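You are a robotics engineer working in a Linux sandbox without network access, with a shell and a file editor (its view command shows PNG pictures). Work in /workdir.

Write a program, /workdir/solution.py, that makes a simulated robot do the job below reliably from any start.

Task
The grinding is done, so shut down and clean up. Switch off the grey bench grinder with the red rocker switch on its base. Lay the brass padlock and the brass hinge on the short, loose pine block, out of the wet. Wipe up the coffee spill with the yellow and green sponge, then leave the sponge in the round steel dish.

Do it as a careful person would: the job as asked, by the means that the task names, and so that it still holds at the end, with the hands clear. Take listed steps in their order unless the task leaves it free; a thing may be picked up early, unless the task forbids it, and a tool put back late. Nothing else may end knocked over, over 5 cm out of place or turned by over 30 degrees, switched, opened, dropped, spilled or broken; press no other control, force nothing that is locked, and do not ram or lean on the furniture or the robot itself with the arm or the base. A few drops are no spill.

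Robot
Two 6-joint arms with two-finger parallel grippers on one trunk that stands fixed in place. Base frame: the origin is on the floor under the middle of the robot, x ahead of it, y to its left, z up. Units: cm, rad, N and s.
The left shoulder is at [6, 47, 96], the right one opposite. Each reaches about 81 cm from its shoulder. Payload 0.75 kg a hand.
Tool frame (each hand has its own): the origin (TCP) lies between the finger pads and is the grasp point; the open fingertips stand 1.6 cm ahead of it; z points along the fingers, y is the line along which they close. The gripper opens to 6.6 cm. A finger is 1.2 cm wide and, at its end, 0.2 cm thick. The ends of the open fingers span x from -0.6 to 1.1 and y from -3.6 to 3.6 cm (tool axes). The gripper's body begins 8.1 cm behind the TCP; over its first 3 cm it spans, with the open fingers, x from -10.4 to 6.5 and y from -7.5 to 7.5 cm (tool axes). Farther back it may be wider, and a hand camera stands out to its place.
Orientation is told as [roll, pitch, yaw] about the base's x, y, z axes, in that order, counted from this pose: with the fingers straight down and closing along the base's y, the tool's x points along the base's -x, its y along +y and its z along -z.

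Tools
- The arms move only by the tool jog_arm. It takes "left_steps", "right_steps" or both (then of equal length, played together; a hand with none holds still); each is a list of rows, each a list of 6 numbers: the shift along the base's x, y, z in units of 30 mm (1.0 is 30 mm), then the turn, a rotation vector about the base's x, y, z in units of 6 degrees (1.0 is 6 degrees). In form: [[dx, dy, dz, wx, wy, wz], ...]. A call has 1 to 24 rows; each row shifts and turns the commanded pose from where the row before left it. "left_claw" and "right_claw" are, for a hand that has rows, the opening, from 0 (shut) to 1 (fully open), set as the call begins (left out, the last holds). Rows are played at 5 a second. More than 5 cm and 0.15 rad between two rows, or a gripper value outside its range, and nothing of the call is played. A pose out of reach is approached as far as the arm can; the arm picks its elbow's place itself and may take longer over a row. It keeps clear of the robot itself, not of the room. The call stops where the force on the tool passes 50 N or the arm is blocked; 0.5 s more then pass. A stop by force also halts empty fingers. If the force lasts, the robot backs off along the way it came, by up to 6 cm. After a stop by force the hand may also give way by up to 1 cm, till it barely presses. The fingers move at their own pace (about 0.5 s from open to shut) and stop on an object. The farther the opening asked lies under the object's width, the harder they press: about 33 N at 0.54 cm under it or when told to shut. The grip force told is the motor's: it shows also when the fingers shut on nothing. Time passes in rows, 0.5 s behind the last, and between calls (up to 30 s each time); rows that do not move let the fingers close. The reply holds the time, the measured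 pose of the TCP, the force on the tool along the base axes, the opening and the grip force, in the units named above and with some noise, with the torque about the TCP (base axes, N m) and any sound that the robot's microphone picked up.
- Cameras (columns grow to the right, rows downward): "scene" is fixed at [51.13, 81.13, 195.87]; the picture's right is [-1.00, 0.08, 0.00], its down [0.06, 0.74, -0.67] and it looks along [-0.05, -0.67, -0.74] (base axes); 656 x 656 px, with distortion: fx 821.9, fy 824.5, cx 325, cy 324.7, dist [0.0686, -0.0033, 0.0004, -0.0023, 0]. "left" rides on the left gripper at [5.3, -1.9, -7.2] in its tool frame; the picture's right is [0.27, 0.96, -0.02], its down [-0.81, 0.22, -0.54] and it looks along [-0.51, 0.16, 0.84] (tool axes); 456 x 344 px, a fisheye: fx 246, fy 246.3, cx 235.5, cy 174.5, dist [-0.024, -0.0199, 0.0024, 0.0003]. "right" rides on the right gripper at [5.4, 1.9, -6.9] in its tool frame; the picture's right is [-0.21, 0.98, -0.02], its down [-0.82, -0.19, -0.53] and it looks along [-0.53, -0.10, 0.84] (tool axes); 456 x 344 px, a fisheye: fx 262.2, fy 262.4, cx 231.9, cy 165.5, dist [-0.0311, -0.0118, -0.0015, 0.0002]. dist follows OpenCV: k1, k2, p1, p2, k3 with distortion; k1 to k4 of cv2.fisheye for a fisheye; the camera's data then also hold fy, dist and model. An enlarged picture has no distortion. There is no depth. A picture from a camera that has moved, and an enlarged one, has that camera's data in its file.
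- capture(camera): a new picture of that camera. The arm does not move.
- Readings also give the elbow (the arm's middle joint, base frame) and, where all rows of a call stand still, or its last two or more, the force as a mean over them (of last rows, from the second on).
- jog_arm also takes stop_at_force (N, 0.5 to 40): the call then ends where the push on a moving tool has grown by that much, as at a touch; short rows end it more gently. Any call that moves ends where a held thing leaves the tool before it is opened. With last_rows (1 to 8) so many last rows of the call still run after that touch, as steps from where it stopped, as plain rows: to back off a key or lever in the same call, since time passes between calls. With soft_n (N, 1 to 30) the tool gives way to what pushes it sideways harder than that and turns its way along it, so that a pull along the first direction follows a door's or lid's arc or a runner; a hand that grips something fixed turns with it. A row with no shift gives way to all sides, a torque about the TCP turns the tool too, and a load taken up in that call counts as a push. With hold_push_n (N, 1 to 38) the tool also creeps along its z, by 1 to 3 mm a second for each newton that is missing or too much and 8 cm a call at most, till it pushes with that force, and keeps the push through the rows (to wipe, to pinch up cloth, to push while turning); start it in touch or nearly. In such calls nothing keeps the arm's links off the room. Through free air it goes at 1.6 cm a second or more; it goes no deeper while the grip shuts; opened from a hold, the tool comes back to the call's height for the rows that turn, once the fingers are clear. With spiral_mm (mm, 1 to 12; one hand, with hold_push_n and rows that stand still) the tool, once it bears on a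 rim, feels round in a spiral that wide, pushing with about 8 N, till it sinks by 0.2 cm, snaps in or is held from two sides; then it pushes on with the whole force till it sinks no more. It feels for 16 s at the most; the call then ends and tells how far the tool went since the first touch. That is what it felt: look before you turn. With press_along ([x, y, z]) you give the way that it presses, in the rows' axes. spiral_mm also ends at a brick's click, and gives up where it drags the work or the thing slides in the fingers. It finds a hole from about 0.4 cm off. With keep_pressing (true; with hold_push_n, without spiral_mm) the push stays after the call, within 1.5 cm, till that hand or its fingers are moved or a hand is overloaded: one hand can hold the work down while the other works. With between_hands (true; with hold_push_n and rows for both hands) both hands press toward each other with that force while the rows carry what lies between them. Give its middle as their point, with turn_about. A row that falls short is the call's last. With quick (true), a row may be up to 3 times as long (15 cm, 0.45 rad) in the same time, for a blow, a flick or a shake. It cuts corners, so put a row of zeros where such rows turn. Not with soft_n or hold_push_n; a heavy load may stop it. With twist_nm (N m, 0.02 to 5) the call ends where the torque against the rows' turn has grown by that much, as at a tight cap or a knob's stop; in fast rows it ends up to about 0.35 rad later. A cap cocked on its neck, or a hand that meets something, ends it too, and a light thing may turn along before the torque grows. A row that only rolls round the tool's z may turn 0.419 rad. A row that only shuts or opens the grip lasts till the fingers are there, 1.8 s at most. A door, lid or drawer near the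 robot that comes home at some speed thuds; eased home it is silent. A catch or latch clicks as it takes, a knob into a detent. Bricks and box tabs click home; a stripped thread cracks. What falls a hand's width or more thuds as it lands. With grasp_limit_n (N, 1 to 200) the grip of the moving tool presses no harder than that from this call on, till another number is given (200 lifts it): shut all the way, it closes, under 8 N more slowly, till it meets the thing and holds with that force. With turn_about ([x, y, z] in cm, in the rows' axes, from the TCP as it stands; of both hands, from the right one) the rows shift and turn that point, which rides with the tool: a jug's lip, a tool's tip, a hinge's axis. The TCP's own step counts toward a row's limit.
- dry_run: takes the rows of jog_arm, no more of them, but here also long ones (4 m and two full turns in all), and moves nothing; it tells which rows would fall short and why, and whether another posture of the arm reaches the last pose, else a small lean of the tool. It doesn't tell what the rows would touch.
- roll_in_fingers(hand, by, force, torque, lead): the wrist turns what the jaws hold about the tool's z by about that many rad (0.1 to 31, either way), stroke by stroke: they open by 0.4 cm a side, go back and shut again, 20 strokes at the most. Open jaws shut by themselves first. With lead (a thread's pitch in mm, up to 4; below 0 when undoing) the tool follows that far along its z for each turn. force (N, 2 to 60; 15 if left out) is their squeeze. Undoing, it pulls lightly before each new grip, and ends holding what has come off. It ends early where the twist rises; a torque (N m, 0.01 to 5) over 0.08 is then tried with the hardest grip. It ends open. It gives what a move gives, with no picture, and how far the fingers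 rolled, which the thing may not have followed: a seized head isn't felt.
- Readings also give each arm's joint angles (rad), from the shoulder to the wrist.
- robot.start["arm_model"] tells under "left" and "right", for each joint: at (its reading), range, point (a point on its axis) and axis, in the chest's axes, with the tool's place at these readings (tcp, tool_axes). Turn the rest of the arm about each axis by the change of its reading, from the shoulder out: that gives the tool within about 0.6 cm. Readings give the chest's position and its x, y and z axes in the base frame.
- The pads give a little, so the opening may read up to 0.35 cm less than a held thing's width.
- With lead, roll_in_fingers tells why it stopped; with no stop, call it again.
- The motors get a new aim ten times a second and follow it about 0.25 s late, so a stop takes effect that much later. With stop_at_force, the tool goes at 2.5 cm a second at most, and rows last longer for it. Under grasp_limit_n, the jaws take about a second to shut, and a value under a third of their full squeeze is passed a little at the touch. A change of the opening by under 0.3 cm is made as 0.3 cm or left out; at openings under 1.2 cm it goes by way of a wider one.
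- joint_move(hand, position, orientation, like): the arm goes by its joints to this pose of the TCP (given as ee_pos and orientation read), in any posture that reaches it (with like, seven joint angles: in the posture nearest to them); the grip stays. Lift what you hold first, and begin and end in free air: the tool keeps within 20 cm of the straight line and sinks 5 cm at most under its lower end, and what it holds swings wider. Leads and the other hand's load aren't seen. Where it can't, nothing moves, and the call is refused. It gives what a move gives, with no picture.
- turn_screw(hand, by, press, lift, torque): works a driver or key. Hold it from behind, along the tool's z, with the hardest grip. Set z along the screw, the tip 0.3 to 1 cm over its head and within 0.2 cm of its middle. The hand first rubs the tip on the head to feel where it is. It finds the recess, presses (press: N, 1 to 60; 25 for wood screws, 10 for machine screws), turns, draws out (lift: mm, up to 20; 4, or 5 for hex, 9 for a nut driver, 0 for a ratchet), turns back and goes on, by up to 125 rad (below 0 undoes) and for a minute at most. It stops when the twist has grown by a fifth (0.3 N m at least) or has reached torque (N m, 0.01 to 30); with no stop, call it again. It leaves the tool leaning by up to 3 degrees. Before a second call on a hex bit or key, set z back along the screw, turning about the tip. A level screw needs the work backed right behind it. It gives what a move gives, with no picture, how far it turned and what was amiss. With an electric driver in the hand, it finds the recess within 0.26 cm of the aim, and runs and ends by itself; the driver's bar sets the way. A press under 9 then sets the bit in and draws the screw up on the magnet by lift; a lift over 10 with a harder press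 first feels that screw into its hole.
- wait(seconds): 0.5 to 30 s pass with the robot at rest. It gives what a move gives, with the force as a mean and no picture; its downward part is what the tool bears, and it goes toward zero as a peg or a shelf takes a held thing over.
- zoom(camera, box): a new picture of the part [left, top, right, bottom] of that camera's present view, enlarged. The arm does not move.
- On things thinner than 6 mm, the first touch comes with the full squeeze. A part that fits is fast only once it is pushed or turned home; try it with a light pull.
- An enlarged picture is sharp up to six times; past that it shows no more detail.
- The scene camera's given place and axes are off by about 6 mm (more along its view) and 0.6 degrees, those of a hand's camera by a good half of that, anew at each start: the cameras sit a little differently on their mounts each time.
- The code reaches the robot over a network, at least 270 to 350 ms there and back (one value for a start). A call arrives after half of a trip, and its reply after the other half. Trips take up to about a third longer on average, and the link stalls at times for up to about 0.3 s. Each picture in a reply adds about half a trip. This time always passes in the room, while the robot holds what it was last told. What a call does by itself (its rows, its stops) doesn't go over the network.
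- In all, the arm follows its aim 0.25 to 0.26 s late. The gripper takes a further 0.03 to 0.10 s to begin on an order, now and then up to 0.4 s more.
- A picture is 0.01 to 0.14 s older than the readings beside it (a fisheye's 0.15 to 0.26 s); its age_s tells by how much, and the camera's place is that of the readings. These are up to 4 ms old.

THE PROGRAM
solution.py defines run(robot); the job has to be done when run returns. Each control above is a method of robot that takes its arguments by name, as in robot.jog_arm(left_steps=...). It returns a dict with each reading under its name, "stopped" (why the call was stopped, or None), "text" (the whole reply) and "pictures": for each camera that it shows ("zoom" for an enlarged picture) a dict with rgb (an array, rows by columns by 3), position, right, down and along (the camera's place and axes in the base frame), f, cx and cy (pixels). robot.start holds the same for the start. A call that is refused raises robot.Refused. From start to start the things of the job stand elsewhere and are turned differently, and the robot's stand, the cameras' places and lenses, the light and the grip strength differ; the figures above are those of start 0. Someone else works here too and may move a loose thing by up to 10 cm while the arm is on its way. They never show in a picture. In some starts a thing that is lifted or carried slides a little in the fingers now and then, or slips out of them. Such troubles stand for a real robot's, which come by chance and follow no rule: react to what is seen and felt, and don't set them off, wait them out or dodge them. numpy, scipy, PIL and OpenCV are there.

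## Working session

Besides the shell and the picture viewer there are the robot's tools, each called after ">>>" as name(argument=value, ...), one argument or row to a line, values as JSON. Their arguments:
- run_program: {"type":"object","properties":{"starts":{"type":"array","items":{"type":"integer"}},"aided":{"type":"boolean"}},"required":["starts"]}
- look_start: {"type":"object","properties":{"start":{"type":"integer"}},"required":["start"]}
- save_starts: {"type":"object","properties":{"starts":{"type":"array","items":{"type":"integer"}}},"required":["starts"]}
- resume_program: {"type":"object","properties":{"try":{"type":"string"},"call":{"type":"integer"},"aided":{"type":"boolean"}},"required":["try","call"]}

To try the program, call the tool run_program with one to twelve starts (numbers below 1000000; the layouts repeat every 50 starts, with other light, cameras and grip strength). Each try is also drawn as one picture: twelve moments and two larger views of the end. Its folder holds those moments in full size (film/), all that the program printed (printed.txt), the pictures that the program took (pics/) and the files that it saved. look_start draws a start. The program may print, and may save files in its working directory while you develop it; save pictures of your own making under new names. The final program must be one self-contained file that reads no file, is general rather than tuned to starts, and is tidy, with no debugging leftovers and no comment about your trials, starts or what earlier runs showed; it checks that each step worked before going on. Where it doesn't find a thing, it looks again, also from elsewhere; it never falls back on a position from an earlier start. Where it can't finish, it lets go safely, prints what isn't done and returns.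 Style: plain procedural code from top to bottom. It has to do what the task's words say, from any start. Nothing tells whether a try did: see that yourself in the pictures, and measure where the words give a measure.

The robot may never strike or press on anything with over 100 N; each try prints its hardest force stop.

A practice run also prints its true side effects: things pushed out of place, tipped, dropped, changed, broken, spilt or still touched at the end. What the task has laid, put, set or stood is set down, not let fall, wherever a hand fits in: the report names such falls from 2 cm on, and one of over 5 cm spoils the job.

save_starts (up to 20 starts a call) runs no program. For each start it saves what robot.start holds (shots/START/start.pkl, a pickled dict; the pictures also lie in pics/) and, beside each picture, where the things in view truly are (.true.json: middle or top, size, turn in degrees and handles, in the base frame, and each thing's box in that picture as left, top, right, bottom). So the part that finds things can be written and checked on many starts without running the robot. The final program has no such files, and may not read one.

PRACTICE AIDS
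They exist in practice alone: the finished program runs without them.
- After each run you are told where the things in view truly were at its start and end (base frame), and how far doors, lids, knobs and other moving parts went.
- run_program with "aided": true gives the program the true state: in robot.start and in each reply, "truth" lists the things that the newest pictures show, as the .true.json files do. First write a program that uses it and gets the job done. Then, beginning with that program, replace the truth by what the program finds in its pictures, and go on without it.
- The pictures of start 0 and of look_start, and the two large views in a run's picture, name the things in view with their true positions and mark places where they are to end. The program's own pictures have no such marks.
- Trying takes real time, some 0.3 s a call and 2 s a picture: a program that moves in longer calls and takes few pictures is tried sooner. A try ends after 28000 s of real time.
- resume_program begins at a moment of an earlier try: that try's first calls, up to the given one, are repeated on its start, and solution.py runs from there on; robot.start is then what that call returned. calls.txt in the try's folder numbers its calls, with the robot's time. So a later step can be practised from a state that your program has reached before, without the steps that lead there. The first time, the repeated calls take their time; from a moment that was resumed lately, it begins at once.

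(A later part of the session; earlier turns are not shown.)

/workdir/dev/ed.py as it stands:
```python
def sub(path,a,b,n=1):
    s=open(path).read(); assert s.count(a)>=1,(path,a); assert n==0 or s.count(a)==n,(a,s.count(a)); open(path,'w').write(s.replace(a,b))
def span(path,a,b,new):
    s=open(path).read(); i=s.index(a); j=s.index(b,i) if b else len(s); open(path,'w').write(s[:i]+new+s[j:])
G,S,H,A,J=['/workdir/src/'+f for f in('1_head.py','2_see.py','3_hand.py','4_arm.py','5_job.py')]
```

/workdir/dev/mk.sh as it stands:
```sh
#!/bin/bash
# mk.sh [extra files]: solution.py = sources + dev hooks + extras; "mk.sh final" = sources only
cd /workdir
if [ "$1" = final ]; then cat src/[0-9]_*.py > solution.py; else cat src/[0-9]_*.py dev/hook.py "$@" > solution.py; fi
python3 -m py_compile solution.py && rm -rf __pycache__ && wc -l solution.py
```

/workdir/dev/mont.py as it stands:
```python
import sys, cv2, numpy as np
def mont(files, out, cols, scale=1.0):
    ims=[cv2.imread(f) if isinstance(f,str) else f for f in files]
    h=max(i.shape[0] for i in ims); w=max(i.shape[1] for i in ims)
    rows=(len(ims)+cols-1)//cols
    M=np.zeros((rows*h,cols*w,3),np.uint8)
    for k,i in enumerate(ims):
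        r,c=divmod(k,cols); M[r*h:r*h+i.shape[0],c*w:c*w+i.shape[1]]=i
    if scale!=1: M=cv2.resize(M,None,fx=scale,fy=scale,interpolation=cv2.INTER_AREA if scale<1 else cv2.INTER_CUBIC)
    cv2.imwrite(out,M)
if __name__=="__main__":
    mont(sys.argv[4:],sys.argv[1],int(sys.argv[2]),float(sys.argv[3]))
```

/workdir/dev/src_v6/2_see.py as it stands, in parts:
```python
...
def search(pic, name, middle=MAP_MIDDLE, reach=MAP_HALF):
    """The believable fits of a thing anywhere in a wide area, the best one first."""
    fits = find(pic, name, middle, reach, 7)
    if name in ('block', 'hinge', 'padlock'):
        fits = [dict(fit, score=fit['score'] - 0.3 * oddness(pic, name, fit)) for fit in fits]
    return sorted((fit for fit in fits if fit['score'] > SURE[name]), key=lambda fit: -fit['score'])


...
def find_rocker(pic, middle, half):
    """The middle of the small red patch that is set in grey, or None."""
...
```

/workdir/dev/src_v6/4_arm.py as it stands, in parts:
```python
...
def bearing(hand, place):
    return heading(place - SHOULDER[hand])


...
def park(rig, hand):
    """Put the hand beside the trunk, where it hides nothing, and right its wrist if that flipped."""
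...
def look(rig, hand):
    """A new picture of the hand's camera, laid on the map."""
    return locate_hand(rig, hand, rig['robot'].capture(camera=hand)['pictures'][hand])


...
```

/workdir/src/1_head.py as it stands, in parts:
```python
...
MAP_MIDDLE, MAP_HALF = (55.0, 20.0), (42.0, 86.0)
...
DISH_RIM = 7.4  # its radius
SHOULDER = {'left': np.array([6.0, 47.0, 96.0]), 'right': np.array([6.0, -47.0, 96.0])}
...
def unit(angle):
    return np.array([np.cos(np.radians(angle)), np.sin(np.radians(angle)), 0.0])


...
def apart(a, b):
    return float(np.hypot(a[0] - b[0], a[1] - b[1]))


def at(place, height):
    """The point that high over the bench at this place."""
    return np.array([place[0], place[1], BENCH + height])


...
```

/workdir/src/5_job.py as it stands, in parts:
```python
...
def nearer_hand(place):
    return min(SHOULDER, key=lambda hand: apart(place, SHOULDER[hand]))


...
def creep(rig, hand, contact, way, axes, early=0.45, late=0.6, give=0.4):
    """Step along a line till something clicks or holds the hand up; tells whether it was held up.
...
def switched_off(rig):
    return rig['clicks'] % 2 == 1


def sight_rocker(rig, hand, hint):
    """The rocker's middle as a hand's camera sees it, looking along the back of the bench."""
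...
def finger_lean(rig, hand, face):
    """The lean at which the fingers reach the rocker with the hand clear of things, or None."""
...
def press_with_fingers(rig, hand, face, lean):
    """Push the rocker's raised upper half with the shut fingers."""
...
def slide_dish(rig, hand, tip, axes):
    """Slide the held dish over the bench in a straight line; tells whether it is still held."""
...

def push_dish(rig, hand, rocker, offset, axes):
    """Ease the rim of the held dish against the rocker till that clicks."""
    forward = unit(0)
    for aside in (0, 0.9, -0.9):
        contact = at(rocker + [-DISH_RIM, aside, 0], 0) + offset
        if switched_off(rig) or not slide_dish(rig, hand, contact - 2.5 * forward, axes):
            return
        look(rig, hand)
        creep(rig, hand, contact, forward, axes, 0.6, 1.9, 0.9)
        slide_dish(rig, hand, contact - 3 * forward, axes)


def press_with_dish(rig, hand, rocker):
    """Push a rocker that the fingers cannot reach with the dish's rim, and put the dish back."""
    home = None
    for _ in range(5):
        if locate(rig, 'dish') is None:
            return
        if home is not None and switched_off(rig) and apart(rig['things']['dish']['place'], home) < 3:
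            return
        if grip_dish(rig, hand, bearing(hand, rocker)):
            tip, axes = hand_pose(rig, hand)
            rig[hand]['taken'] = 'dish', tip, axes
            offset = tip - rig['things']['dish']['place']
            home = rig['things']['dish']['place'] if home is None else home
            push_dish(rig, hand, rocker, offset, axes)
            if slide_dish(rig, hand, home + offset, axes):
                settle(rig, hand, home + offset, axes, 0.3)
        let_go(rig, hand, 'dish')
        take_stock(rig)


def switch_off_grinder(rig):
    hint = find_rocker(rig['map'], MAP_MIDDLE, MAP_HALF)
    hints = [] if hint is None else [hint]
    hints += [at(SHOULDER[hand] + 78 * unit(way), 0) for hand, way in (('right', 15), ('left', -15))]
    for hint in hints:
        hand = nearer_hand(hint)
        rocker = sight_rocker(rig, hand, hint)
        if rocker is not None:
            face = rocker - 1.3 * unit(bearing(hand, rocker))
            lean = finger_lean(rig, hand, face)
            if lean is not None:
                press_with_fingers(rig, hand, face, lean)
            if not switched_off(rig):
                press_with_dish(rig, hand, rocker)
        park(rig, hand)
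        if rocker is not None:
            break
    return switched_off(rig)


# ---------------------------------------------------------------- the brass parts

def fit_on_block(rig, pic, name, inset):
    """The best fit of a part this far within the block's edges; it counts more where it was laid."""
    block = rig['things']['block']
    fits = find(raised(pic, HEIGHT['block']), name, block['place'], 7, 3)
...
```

```bash
cd /workdir && sed -n 1,14p runs/046_start34/log.txt | cut -c1-330; sed -n 118,165p runs/046_start34/log.txt | cut -c1-200; ls runs/046_start34 | head -80 | tr '\n' ' '; cat dev/zm.py
```

```text
  park[15] t4 l [ 8.84 21.   22.75] r26.2 ylS [-83.2  -1.2  -1.4] W43.6 F [  3. -12.   5.] gap 6.6 0.0 
  park[15] t8 r [  8.64 -20.94  22.56] r26.2 ylS [83.3 -0.3  0.9] W43.3 F [ 2. 12.  6.] gap 6.6 0.0 
SURVEY 1
> take_stock -> {spo={pla=[ 46.2 -30.3  86. ] yaw=141.30 siz=1.02 sco=1.66} dis={pla=[ 65.  -23.8  86. ] yaw=0 siz=1.02 sco=1.44} blo={pla=[38.6  4.9 86. ] yaw=66.60 siz=1.02 sco=0.86} hin={pla=[29.6 37.9 86. ] yaw=51.30 siz=0.96 sco=1.17} pad={pla=[34.4 25.9 86. ] yaw=163.40 siz=1.06 sco=0.98}}
> find_rocker -> [ 80.9 -26.2  88.8]
  sight_rocker[25] t28 r [ 63.8  -31.27   9.74] r59.9 ylS [15.7 24.  -0.2] W54.9 F [-24.  -6.  -5.] gap 6.6 0.1 
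LOOK 2 True err [ 2.5  2.  -0.6] [-0.77  0.96 -0.48] t28 r [ 63.02 -30.31   9.25] r59.4 ylS [15.1 22.7  2.8] W54.9 F [-24.  -6.  -5.] gap 6.6 0.1 
> find_rocker -> [ 83.2 -25.5  88.8]
  sight_rocker[4] t30 r [ 71.54 -28.69   7.15] r68.0 ylS [15.5 39.6  0.3] W56.4 F [-24.  -6.  -2.] gap 6.6 0.0 
LOOK 3 False err [ 2.5  2.  -0.6] [-0.77  0.96 -0.48] t30 r [ 71.54 -28.69   7.15] r68.0 ylS [15.5 39.6  0.3] W56.4 F [-24.  -6.  -2.] gap 6.6 0.0 
> find_rocker -> [ 85.  -24.7  88.8]
> finger_lean right -> None
  grip_dish[10] t34 r [ 61.29 -30.72   9.33] r57.6 ylS [-30.  36.  19.] W47.9 F [19.  8.  0.] gap 3.3 0.2 
LOOK 4 True err [ 1.7  1.9 -2.4] [-0.77  0.67 -0.91] t34 r [ 61.29 -31.01   8.9 ] r57.6 ylS [-31.6  36.6  18.4] W47.9 F [19.  8.  0.] gap 3.3 0.2 
> take_stock -> {spo={pla=[ 46.2 -30.3  86. ] yaw=141.30 siz=1.02 sco=1.66} dis={pla=[ 70.6 -26.8  86. ] yaw=0 siz=1.02 sco=1.48} blo={pla=[38.8  4.8 86. ] yaw=66.60 siz=1.02 sco=0.82} hin={pla=[29.6 
> lies_on_block padlock -> True
> lies_on_block hinge -> False
  hover_over[23] t194 l [24.82 35.1   9.39] r22.3 ylS [51.3 25.3  1.4] W32.2 F [-0. -1.  4.] gap 6.6 0.0 ['stops so far: 1, the hardest at 50 N']
LOOK 25 True err [ 3.7 -4.3 -0.1] [0.37 2.32 0.35] t194 l [25.85 35.92 10.16] r22.7 ylS [51.3 26.9  1.6] W32.2 F [-0. -1.  4.] gap 6.6 0.0 ['stops so far: 1, the hardest at 50 N']
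> spot hinge -> {pla=[29.6 37.9 86. ] yaw=51.30 siz=0.96 sco=1.08}
  hover_over[3] t197 l [28.7  36.93  5.64] r24.8 ylS [51.4 25.2  0.1] W30.2 F [-1. -2.  6.] gap 6.6 0.1 ['stops so far: 1, the hardest at 50 N']
LOOK 26 True err [ 4.  -3.8 -0.9] [0.2  2.32 0.04] t197 l [28.53 36.92  5.33] r24.7 ylS [50.6 25.1  0.7] W30.2 F [-1. -2.  6.] gap 6.6 0.1 ['stops so far: 1, the hardest at 50 N']
> spot hinge -> {pla=[29.6 37.9 86. ] yaw=51.30 siz=0.96 sco=1.16}
> hover_over left hinge -> ((0,0),25)
  grip_brass[3] t200 l [28.59 37.01  5.24] r24.7 ylS [50.6 25.1  0.8] W30.1 F [-2.  1.  4.] gap 2.81 0.1 ['stops so far: 1, the hardest at 50 N']
  grip_brass[4] t202 l [29.42 37.67  1.74] r25.2 ylS [51.2 24.8 -0. ] W28.5 F [-0. -2.  7.] gap 2.81 0.0 ['stops so far: 1, the hardest at 50 N']
  grip_brass[3] t203 l [29.8  37.68  2.07] r25.6 ylS [51.3 25.1 -0.2] W28.8 F [-0. -0. -8.] gap 2.81 0.1 ['stops so far: 1, the hardest at 50 N']
  grip_brass[3] t204 l [29.31 38.05  1.76] r25.0 ylS [51.6 25.1  0.4] W28.4 F [ 9. -8. -3.] gap 2.81 0.0 ['stops so far: 1, the hardest at 50 N']
  grip_brass[3] t206 l [29.73 37.59  2.11] r25.5 ylS [51.1 24.8 -0.3] W28.8 F [-1. -1. -8.] gap 2.81 0.1 ['stops so far: 1, the hardest at 50 N']
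  grip_brass[3] t207 l [29.45 38.1   1.92] r25.1 ylS [51.4 25.2  0.1] W28.4 F [ 8. -8. -4.] gap 2.81 0.0 ['stops so far: 1, the hardest at 50 N']
LOOK 27 True err [ 3.7 -3.4 -1.5] [ 0.09  2.27 -0.11] t207 l [29.34 38.05  1.77] r25.0 ylS [50.9 24.7  0.3] W28.4 F [ 8. -8. -4.] gap 2.81 0.0 ['stops so far: 1, the hardest at 50 N']
  creep[3] t210 l [29.73 37.73  1.83] r25.5 ylS [51.  24.8 -0.3] W28.7 F [-7.  6.  2.] gap 2.81 0.0 ['stops so far: 1, the hardest at 50 N']
  creep[3] t211 l [29.34 37.99  1.38] r25.0 ylS [51.3 25.1 -0. ] W28.2 F [ 2. -1.  6.] gap 2.81 0.0 ['stops so far: 1, the hardest at 50 N']
  creep[3] t213 l [29.58 37.81  1.23] r25.3 ylS [51.7 25.1 -0.2] W28.4 F [-8.  6.  2.] gap 2.81 0.1 ['stops so far: 1, the hardest at 50 N']
  creep[3] t214 l [29.5  37.88  0.91] r25.2 ylS [51.2 25.   0.1] W28.2 F [-2. -2.  8.] gap 2.81 0.0 ['stops so far: 1, the hardest at 50 N']
  creep[2] t215 l [29.6  37.85  0.88] r25.3 ylS [50.9 25.1 -0.1] W28.1 F [-2. -2. 16.] gap 2.81 0.1 ['stops so far: 1, the hardest at 50 N']
> creep ended [ 0.1  -0.02  0.45] clicks 1
  grip_brass[3] t218 l [29.76 37.84  0.89] r25.5 ylS [50.9 25.4 -0.5] W28.1 F [ 0. -1. 18.] gap 0.53 31.9 ['stops so far: 1, the hardest at 50 N']
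> pick left hinge -> {gri=(0,0) lea=25 hei=0.89 hom=([29.8 37.8 86.9],arr3)}
> pose_on_block left hinge -> ([40.1  7.8 86. ],336.60,25)
  carry[8] t220 l [36.66 37.73  8.33] r32.0 ylS [51.2 24.8  0.1] W36.8 F [-10.   6.  -4.] gap 0.53 32.0 ['stops so far: 1, the hardest at 50 N']
  carry[12] t223 l [38.98 18.4   8.54] r43.7 ylS [-23.4  23.9  -0.3] W41.5 F [-8.  9. -2.] gap 0.53 32.2 ['stops so far: 1, the hardest at 50 N']
LOOK 29 True err [ 3.4 -2.5 -0.4] [-0.64  1.92 -0.65] t223 l [38.25 18.05  8.  ] r43.3 ylS [-22.3  23.2  -0.9] W41.5 F [-8.  9. -2.] gap 0.53 32.2 ['stops so far: 1, the hardest at 50 N']
  put[6] t226 l [40.13  8.03  6.97] r51.8 ylS [-23.1  24.5   0.1] W48.9 F [-9. 14. -3.] gap 0.53 31.7 ['stops so far: 1, the hardest at 50 N']
LOOK 30 True err [ 2.9 -3.2 -0.2] [-0.64  1.65 -0.68] t226 l [40.14  7.76  6.94] r52.0 ylS [-22.9  25.4  -0.2] W48.9 F [-9. 14. -3.] gap 0.53 31.7 ['stops so far: 1, the hardest at 50 N']
SCENE 31
> target_stayed left hinge -> True
  set_down[2] t230 l [40.14  7.77  6.93] r52.0 ylS [-23.2  25.4   0. ] W48.9 F [-8. 12. -3.] gap 0.53 31.8 ['stops so far: 1, the hardest at 50 N']
  set_down[2] t232 l [39.98  7.73  7.08] r51.9 ylS [-23.7  24.7  -0. ] W49.0 F [-10.  13.  -4.] gap 0.53 31.9 ['stops so far: 1, the hardest at 50 N']
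  creep[3] t233 l [40.05  7.81  6.67] r51.9 ylS [-23.4  25.    0.1] W48.8 F [ 1. -1.  5.] gap 0.53 31.9 ['stops so far: 1, the hardest at 50 N']
  creep[2] t234 l [39.99  7.9   6.33] r51.8 ylS [-23.4  25.1   0.2] W48.6 F [ 0. -2.  6.] gap 0.53 32.9 ['stops so far: 1, the hardest at 50 N']
  creep[2] t236 l [40.    7.83  5.9 ] r51.9 ylS [-23.3  24.7  -0.1] W48.6 F [-3.  2.  3.] gap 0.53 32.0 ['stops so far: 1, the hardest at 50 N']
  creep[2] t237 l [40.17  7.74  5.69] r52.0 ylS [-23.5  25.1  -0.1] W48.5 F [ 2. -2.  5.] gap 0.53 32.2 ['stops so far: 1, the hardest at 50 N']
  creep[2] t238 l [40.13  7.89  5.34] r51.9 ylS [-23.2  25.2   0.1] W48.3 F [ 5. -4.  7.] gap 0.53 31.9 ['stops so far: 1, the hardest at 50 N']
  creep[2] t239 l [40.16  7.79  5.33] r52.0 ylS [-23.8  25.2  -0. ] W48.3 F [ 4. -7.  9.] gap 0.53 31.8 ['stops so far: 1, the hardest at 50 N']
  creep[2] t241 l [40.19  7.75  5.32] r52.1 ylS [-23.4  25.5  -0.1] W48.3 F [ 4. -3.  9.] gap 0.53 32.1 ['stops so far: 1, the hardest at 50 N']
> creep ended [ 0.11 -0.08  0.04] clicks 1
> set_down left hinge -> True
  let_go[3] t243 l [40.21  7.78  5.31] r52.0 ylS [-23.3  25.6  -0. ] W48.2 F [ 3. -4. 10.] gap 2.29 0.2 ['stops so far: 1, the hardest at 50 N']
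  let_go[6] t245 l [39.99  7.7   8.23] r52.0 ylS [-23.5  24.6   0.1] W49.6 F [ 1. -0. -9.] gap 2.33 0.0 ['stops so far: 1, the hardest at 50 N']
  rise[3] t246 l [40.    7.57 10.96] r52.1 ylS [-23.5  24.6  -0. ] W50.8 F [ 1. -0. -9.] gap 2.33 0.1 ['stops so far: 1, the hardest at 50 N']
> put left hinge -> None
calls.txt d002.pkl d002_r.png d003.pkl d003_r.png d004.pkl d004_r.png d005.pkl d005_r.png d006.pkl d006_r.png d007_z.png d008_z.png d010.pkl d010_l.png d011.pkl d011_l.png d012.pkl d012_l.png d013_z.png d015.pkl d015_l.png d016.pkl d016_l.png d017.pkl d017_l.png d018_z.png d019.pkl d019_l.png d020.pkl d020_l.png d022_z.png d023_z.png d025.pkl d025_l.png d026.pkl d026_l.png d027.pkl d027_l.png d028_z.png d029.pkl d029_l.png d030.pkl d030_l.png d032_z.png d033_z.png d035.pkl d035_r.png d036.pkl d036_r.png d037.pkl d037_r.png d038.pkl d038_r.png d039.pkl d039_r.png d040.pkl d040_r.png d041.pkl d041_r.png d043.pkl d043_r.png d044.pkl d044_r.png d046_z.png d047.pkl d047_r.png d048.pkl d048_r.png d049_z.png d051.pkl d051_r.png film film.png log.txt map001.pkl map009.pkl map014.pkl map021.pkl map024.pkl import sys,glob,cv2,numpy as np; sys.path.insert(0,'/workdir/dev')
from mont import mont
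# zm.py size cols RUNGLOB:slice ...
size,cols=int(sys.argv[1]),int(sys.argv[2]); F=[]
for a in sys.argv[3:]:
    r,sl=a.split('@'); f=sorted(glob.glob(sorted(glob.glob('/workdir/runs/%s'%r))[-1]+'/d[0-9]*.png'))
    if ':' in sl: F+=eval('f['+sl+']')
    else: F+=[x for n in sl.split(',') for x in f if '/d%03d'%int(n) in x]
def one(i):
    m=cv2.imread(i)
    if m.shape[0]==m.shape[1]: c=m.shape[0]//8; m=m[c:-c]
    k=size/m.shape[1]; m=cv2.resize(m,None,fx=k,fy=k,interpolation=cv2.INTER_AREA); cv2.putText(m,i.split('start')[-1][:-4],(3,14),0,0.5,(0,255,255),1); return m
mont([one(i) for i in F],'/workdir/dev/m1.png',cols)
```

```bash
cd /workdir && python3 dev/zm.py 456 3 '046_start34@2,3,4,5,6,7' && echo ok
```

```text
ok
```

View /workdir/dev/m1.png

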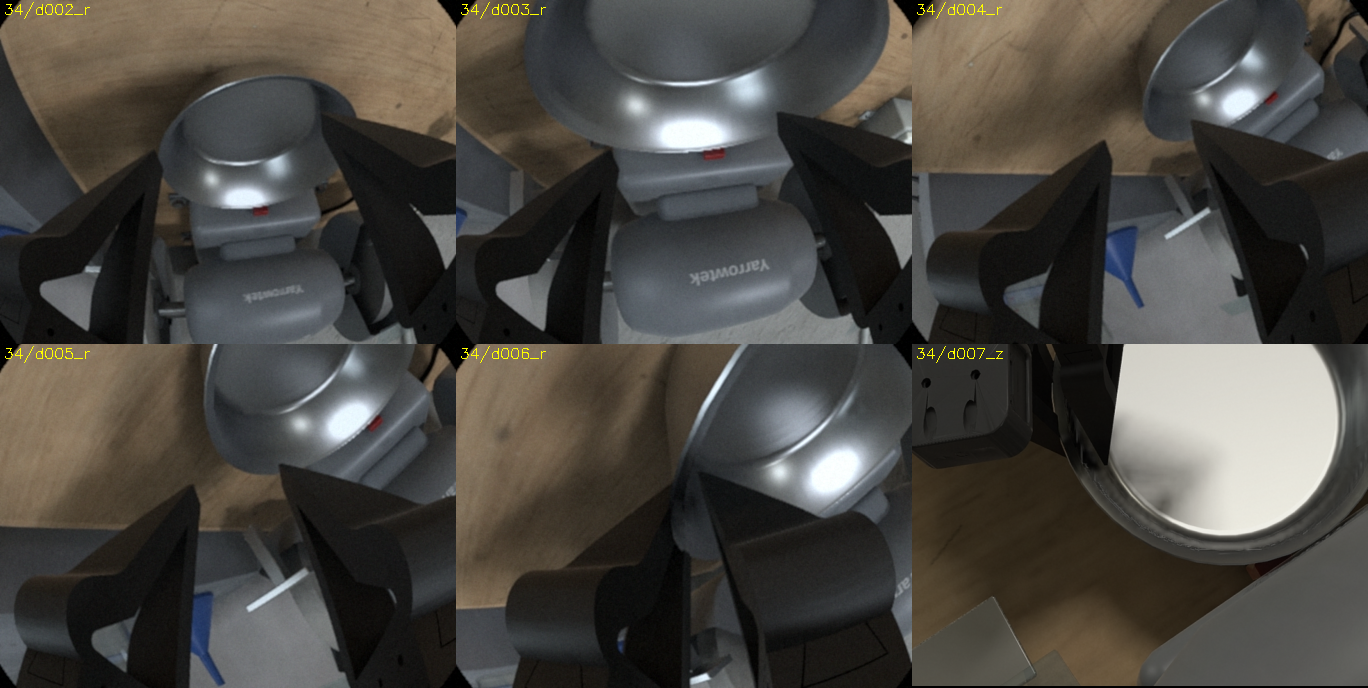

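```bash
cd /workdir && cat > dev/t55.py <<'E'
import glob,re,sys,numpy as np
np.set_printoptions(precision=1,suppress=True)
o=[]
for R in sorted(sum([glob.glob('/workdir/runs/%s_start*'%a) for a in sys.argv[1:]],[])):
    try: L=open(R+'/log.txt').read().split('\n')
    except: continue
    f=[]
    for l in L:
        if l.startswith('> find_rocker'):
            f.append(None if 'None' in l else np.array(l.split('[')[1].strip(' ]').split(),float)[:2])
    dish=re.search(r'dis=\{pla=\[([^\]]*)\]',[l for l in L if l.startswith('> take_stock')][0]); dish=np.array(dish[1].split(),float)[:2] if dish else None
    loc=[l.split()[2][0] for l in L if l.startswith('LOOK')][:2]
    if f[0] is None: print(R[14:],'no map',f[1:]); continue
    if f[-1] is None: print(R[14:],'no close',f); continue
    o.append((np.linalg.norm(f[-1]-f[0]),R[14:],None if f[1] is None else f[1]-f[0],f[-1]-f[0],''.join(loc),None if dish is None else f[0]-dish))
o.sort(key=lambda x:-x[0])
for x in o[:22]: print(*x[1:])
d=np.array([x[3] for x in o]); print(len(o),np.median(d,0),d[3:].std(0))
E
python3 dev/t55.py 036 037 038 039 040 041 042 043 044 045 046
```

```text
036_start11 no close [array([ 79.2, -27.2]), array([ 79.6, -27.2]), array([ 80. , -27.1]), None]
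036_start3 no close [array([ 75.7, -31.7]), array([ 75.8, -31.8]), array([ 76.2, -31.8]), None]
036_start7 no close [array([ 76. , -22.1]), array([ 76.4, -22.1]), array([ 76.8, -22. ]), None]
036_start9 no close [array([ 79.9, -32.3]), array([ 80.3, -32.1]), array([ 81.1, -32. ]), None]
046_start34 [2.3 0.7] [4.1 1.5] TF [15.9 -2.4]
046_start221 [0.5 1.4] [0.9 1.5] TT [ 16.8 -17.7]
040_start24 [0.4 0. ] [1.5 0.3] TT [10.6 -3.9]
041_start119 [0.3 0.2] [1.4 0.3] TT [10.7 -9. ]
042_start106 [ 0.7 -0.4] [ 1.3 -0.5] TT [13.7 -0.4]
042_start125 [ 0.6 -0.3] [ 1.3 -0.2] TT [17.  -4.4]
046_start218 [0.7 0.2] [1.2 0.3] TT [17.2 -5. ]
043_start135 [0.5 0.1] [1.2 0.2] TT [14.  -2.7]
043_start34 [0.4 0.2] [1.1 0.4] TT [15.9 -2.4]
042_start84 [0.6 0.2] [1.1 0.3] TT [15.7 -2.3]
044_start203 [0.4 0.2] [1.1 0.2] TT [ 18.4 -14.2]
046_start223 [0.6 0.1] [1.1 0.2] TT [12.3 -6.8]
044_start210 [0.3 0.3] [1.  0.5] TT [18.5 -8.9]
036_start8 [0.4 0.2] [1.1 0.2] TT [10.  -8.9]
037_start14 [0.5 0. ] [1.1 0.2] TT [ 15.3 -17.8]
037_start9 [0.4 0.2] [1.1 0.2] TT [ 13.4 -13.5]
036_start10 [ 0.6 -0.2] [ 1.1 -0.1] TT [18.3 -8.2]
037_start22 [0.5 0.3] [1.  0.4] TT [19.9 -4.7]
042_start34 [0.4 0.2] [1.  0.4] TT [15.9 -2.4]
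037_start17 [0.4 0.2] [1.  0.3] TT [17.6 -7.9]
040_start23 [0.4 0.2] [1.  0.3] TT [12.4 -6.8]
037_start16 [0.5 0.1] [1.  0.2] TT [15.5 -7.1]
74 [0.9 0.2] [0.2 0.2]
```

```bash
cd /workdir && python3 - <<'E'
exec(open('dev/ed.py').read())
span(J,'def push_dish','def press_with_dish','''def push_dish(rig, hand, rocker, offset, axes):
    """Ease the rim of the held dish against the rocker till that clicks."""
    forward = unit(0)
    for aside in (0, 0.9, -0.9):
        contact = at(rocker + [-DISH_RIM, aside, 0], 0) + offset
        if slide_dish(rig, hand, contact - 2.5 * forward, axes) and not switched_off(rig):
            look(rig, hand)
            creep(rig, hand, contact, forward, axes, 0.6, 1.9, 0.9)
        if not slide_dish(rig, hand, contact - 3 * forward, axes) or switched_off(rig):
            break


''')
sub(J,'''            push_dish(rig, hand, rocker, offset, axes)
''','''            if not switched_off(rig):
                push_dish(rig, hand, rocker, offset, axes)
''')
span(J,'def switch_off_grinder','# ---------------------------------------------------------------- the brass parts','''def switch_off_grinder(rig):
    charted = find_rocker(rig['map'], MAP_MIDDLE, MAP_HALF)
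    hints = [] if charted is None else [charted]
    hints += [at(SHOULDER[hand] + 78 * unit(way), 0) for hand, way in (('right', 15), ('left', -15))]
    for hint in hints:
        hand = nearer_hand(hint)
        rocker = sight_rocker(rig, hand, hint)
        if rocker is not None:
            forward = unit(bearing(hand, rocker))
            if charted is not None and apart(rocker, charted) < 7:
                # From the hand it seems too far off where the dish hides its lower half.
                rocker = rocker - max(0, (rocker - charted) @ forward - 1.2) * forward
            face = rocker - 1.3 * forward
            lean = finger_lean(rig, hand, face)
            if lean is not None:
                press_with_fingers(rig, hand, face, lean)
            if not switched_off(rig):
                press_with_dish(rig, hand, rocker)
        park(rig, hand)
        if rocker is not None:
            break
    return switched_off(rig)


''')
E
dev/mk.sh
```

```text
1638 solution.py
```

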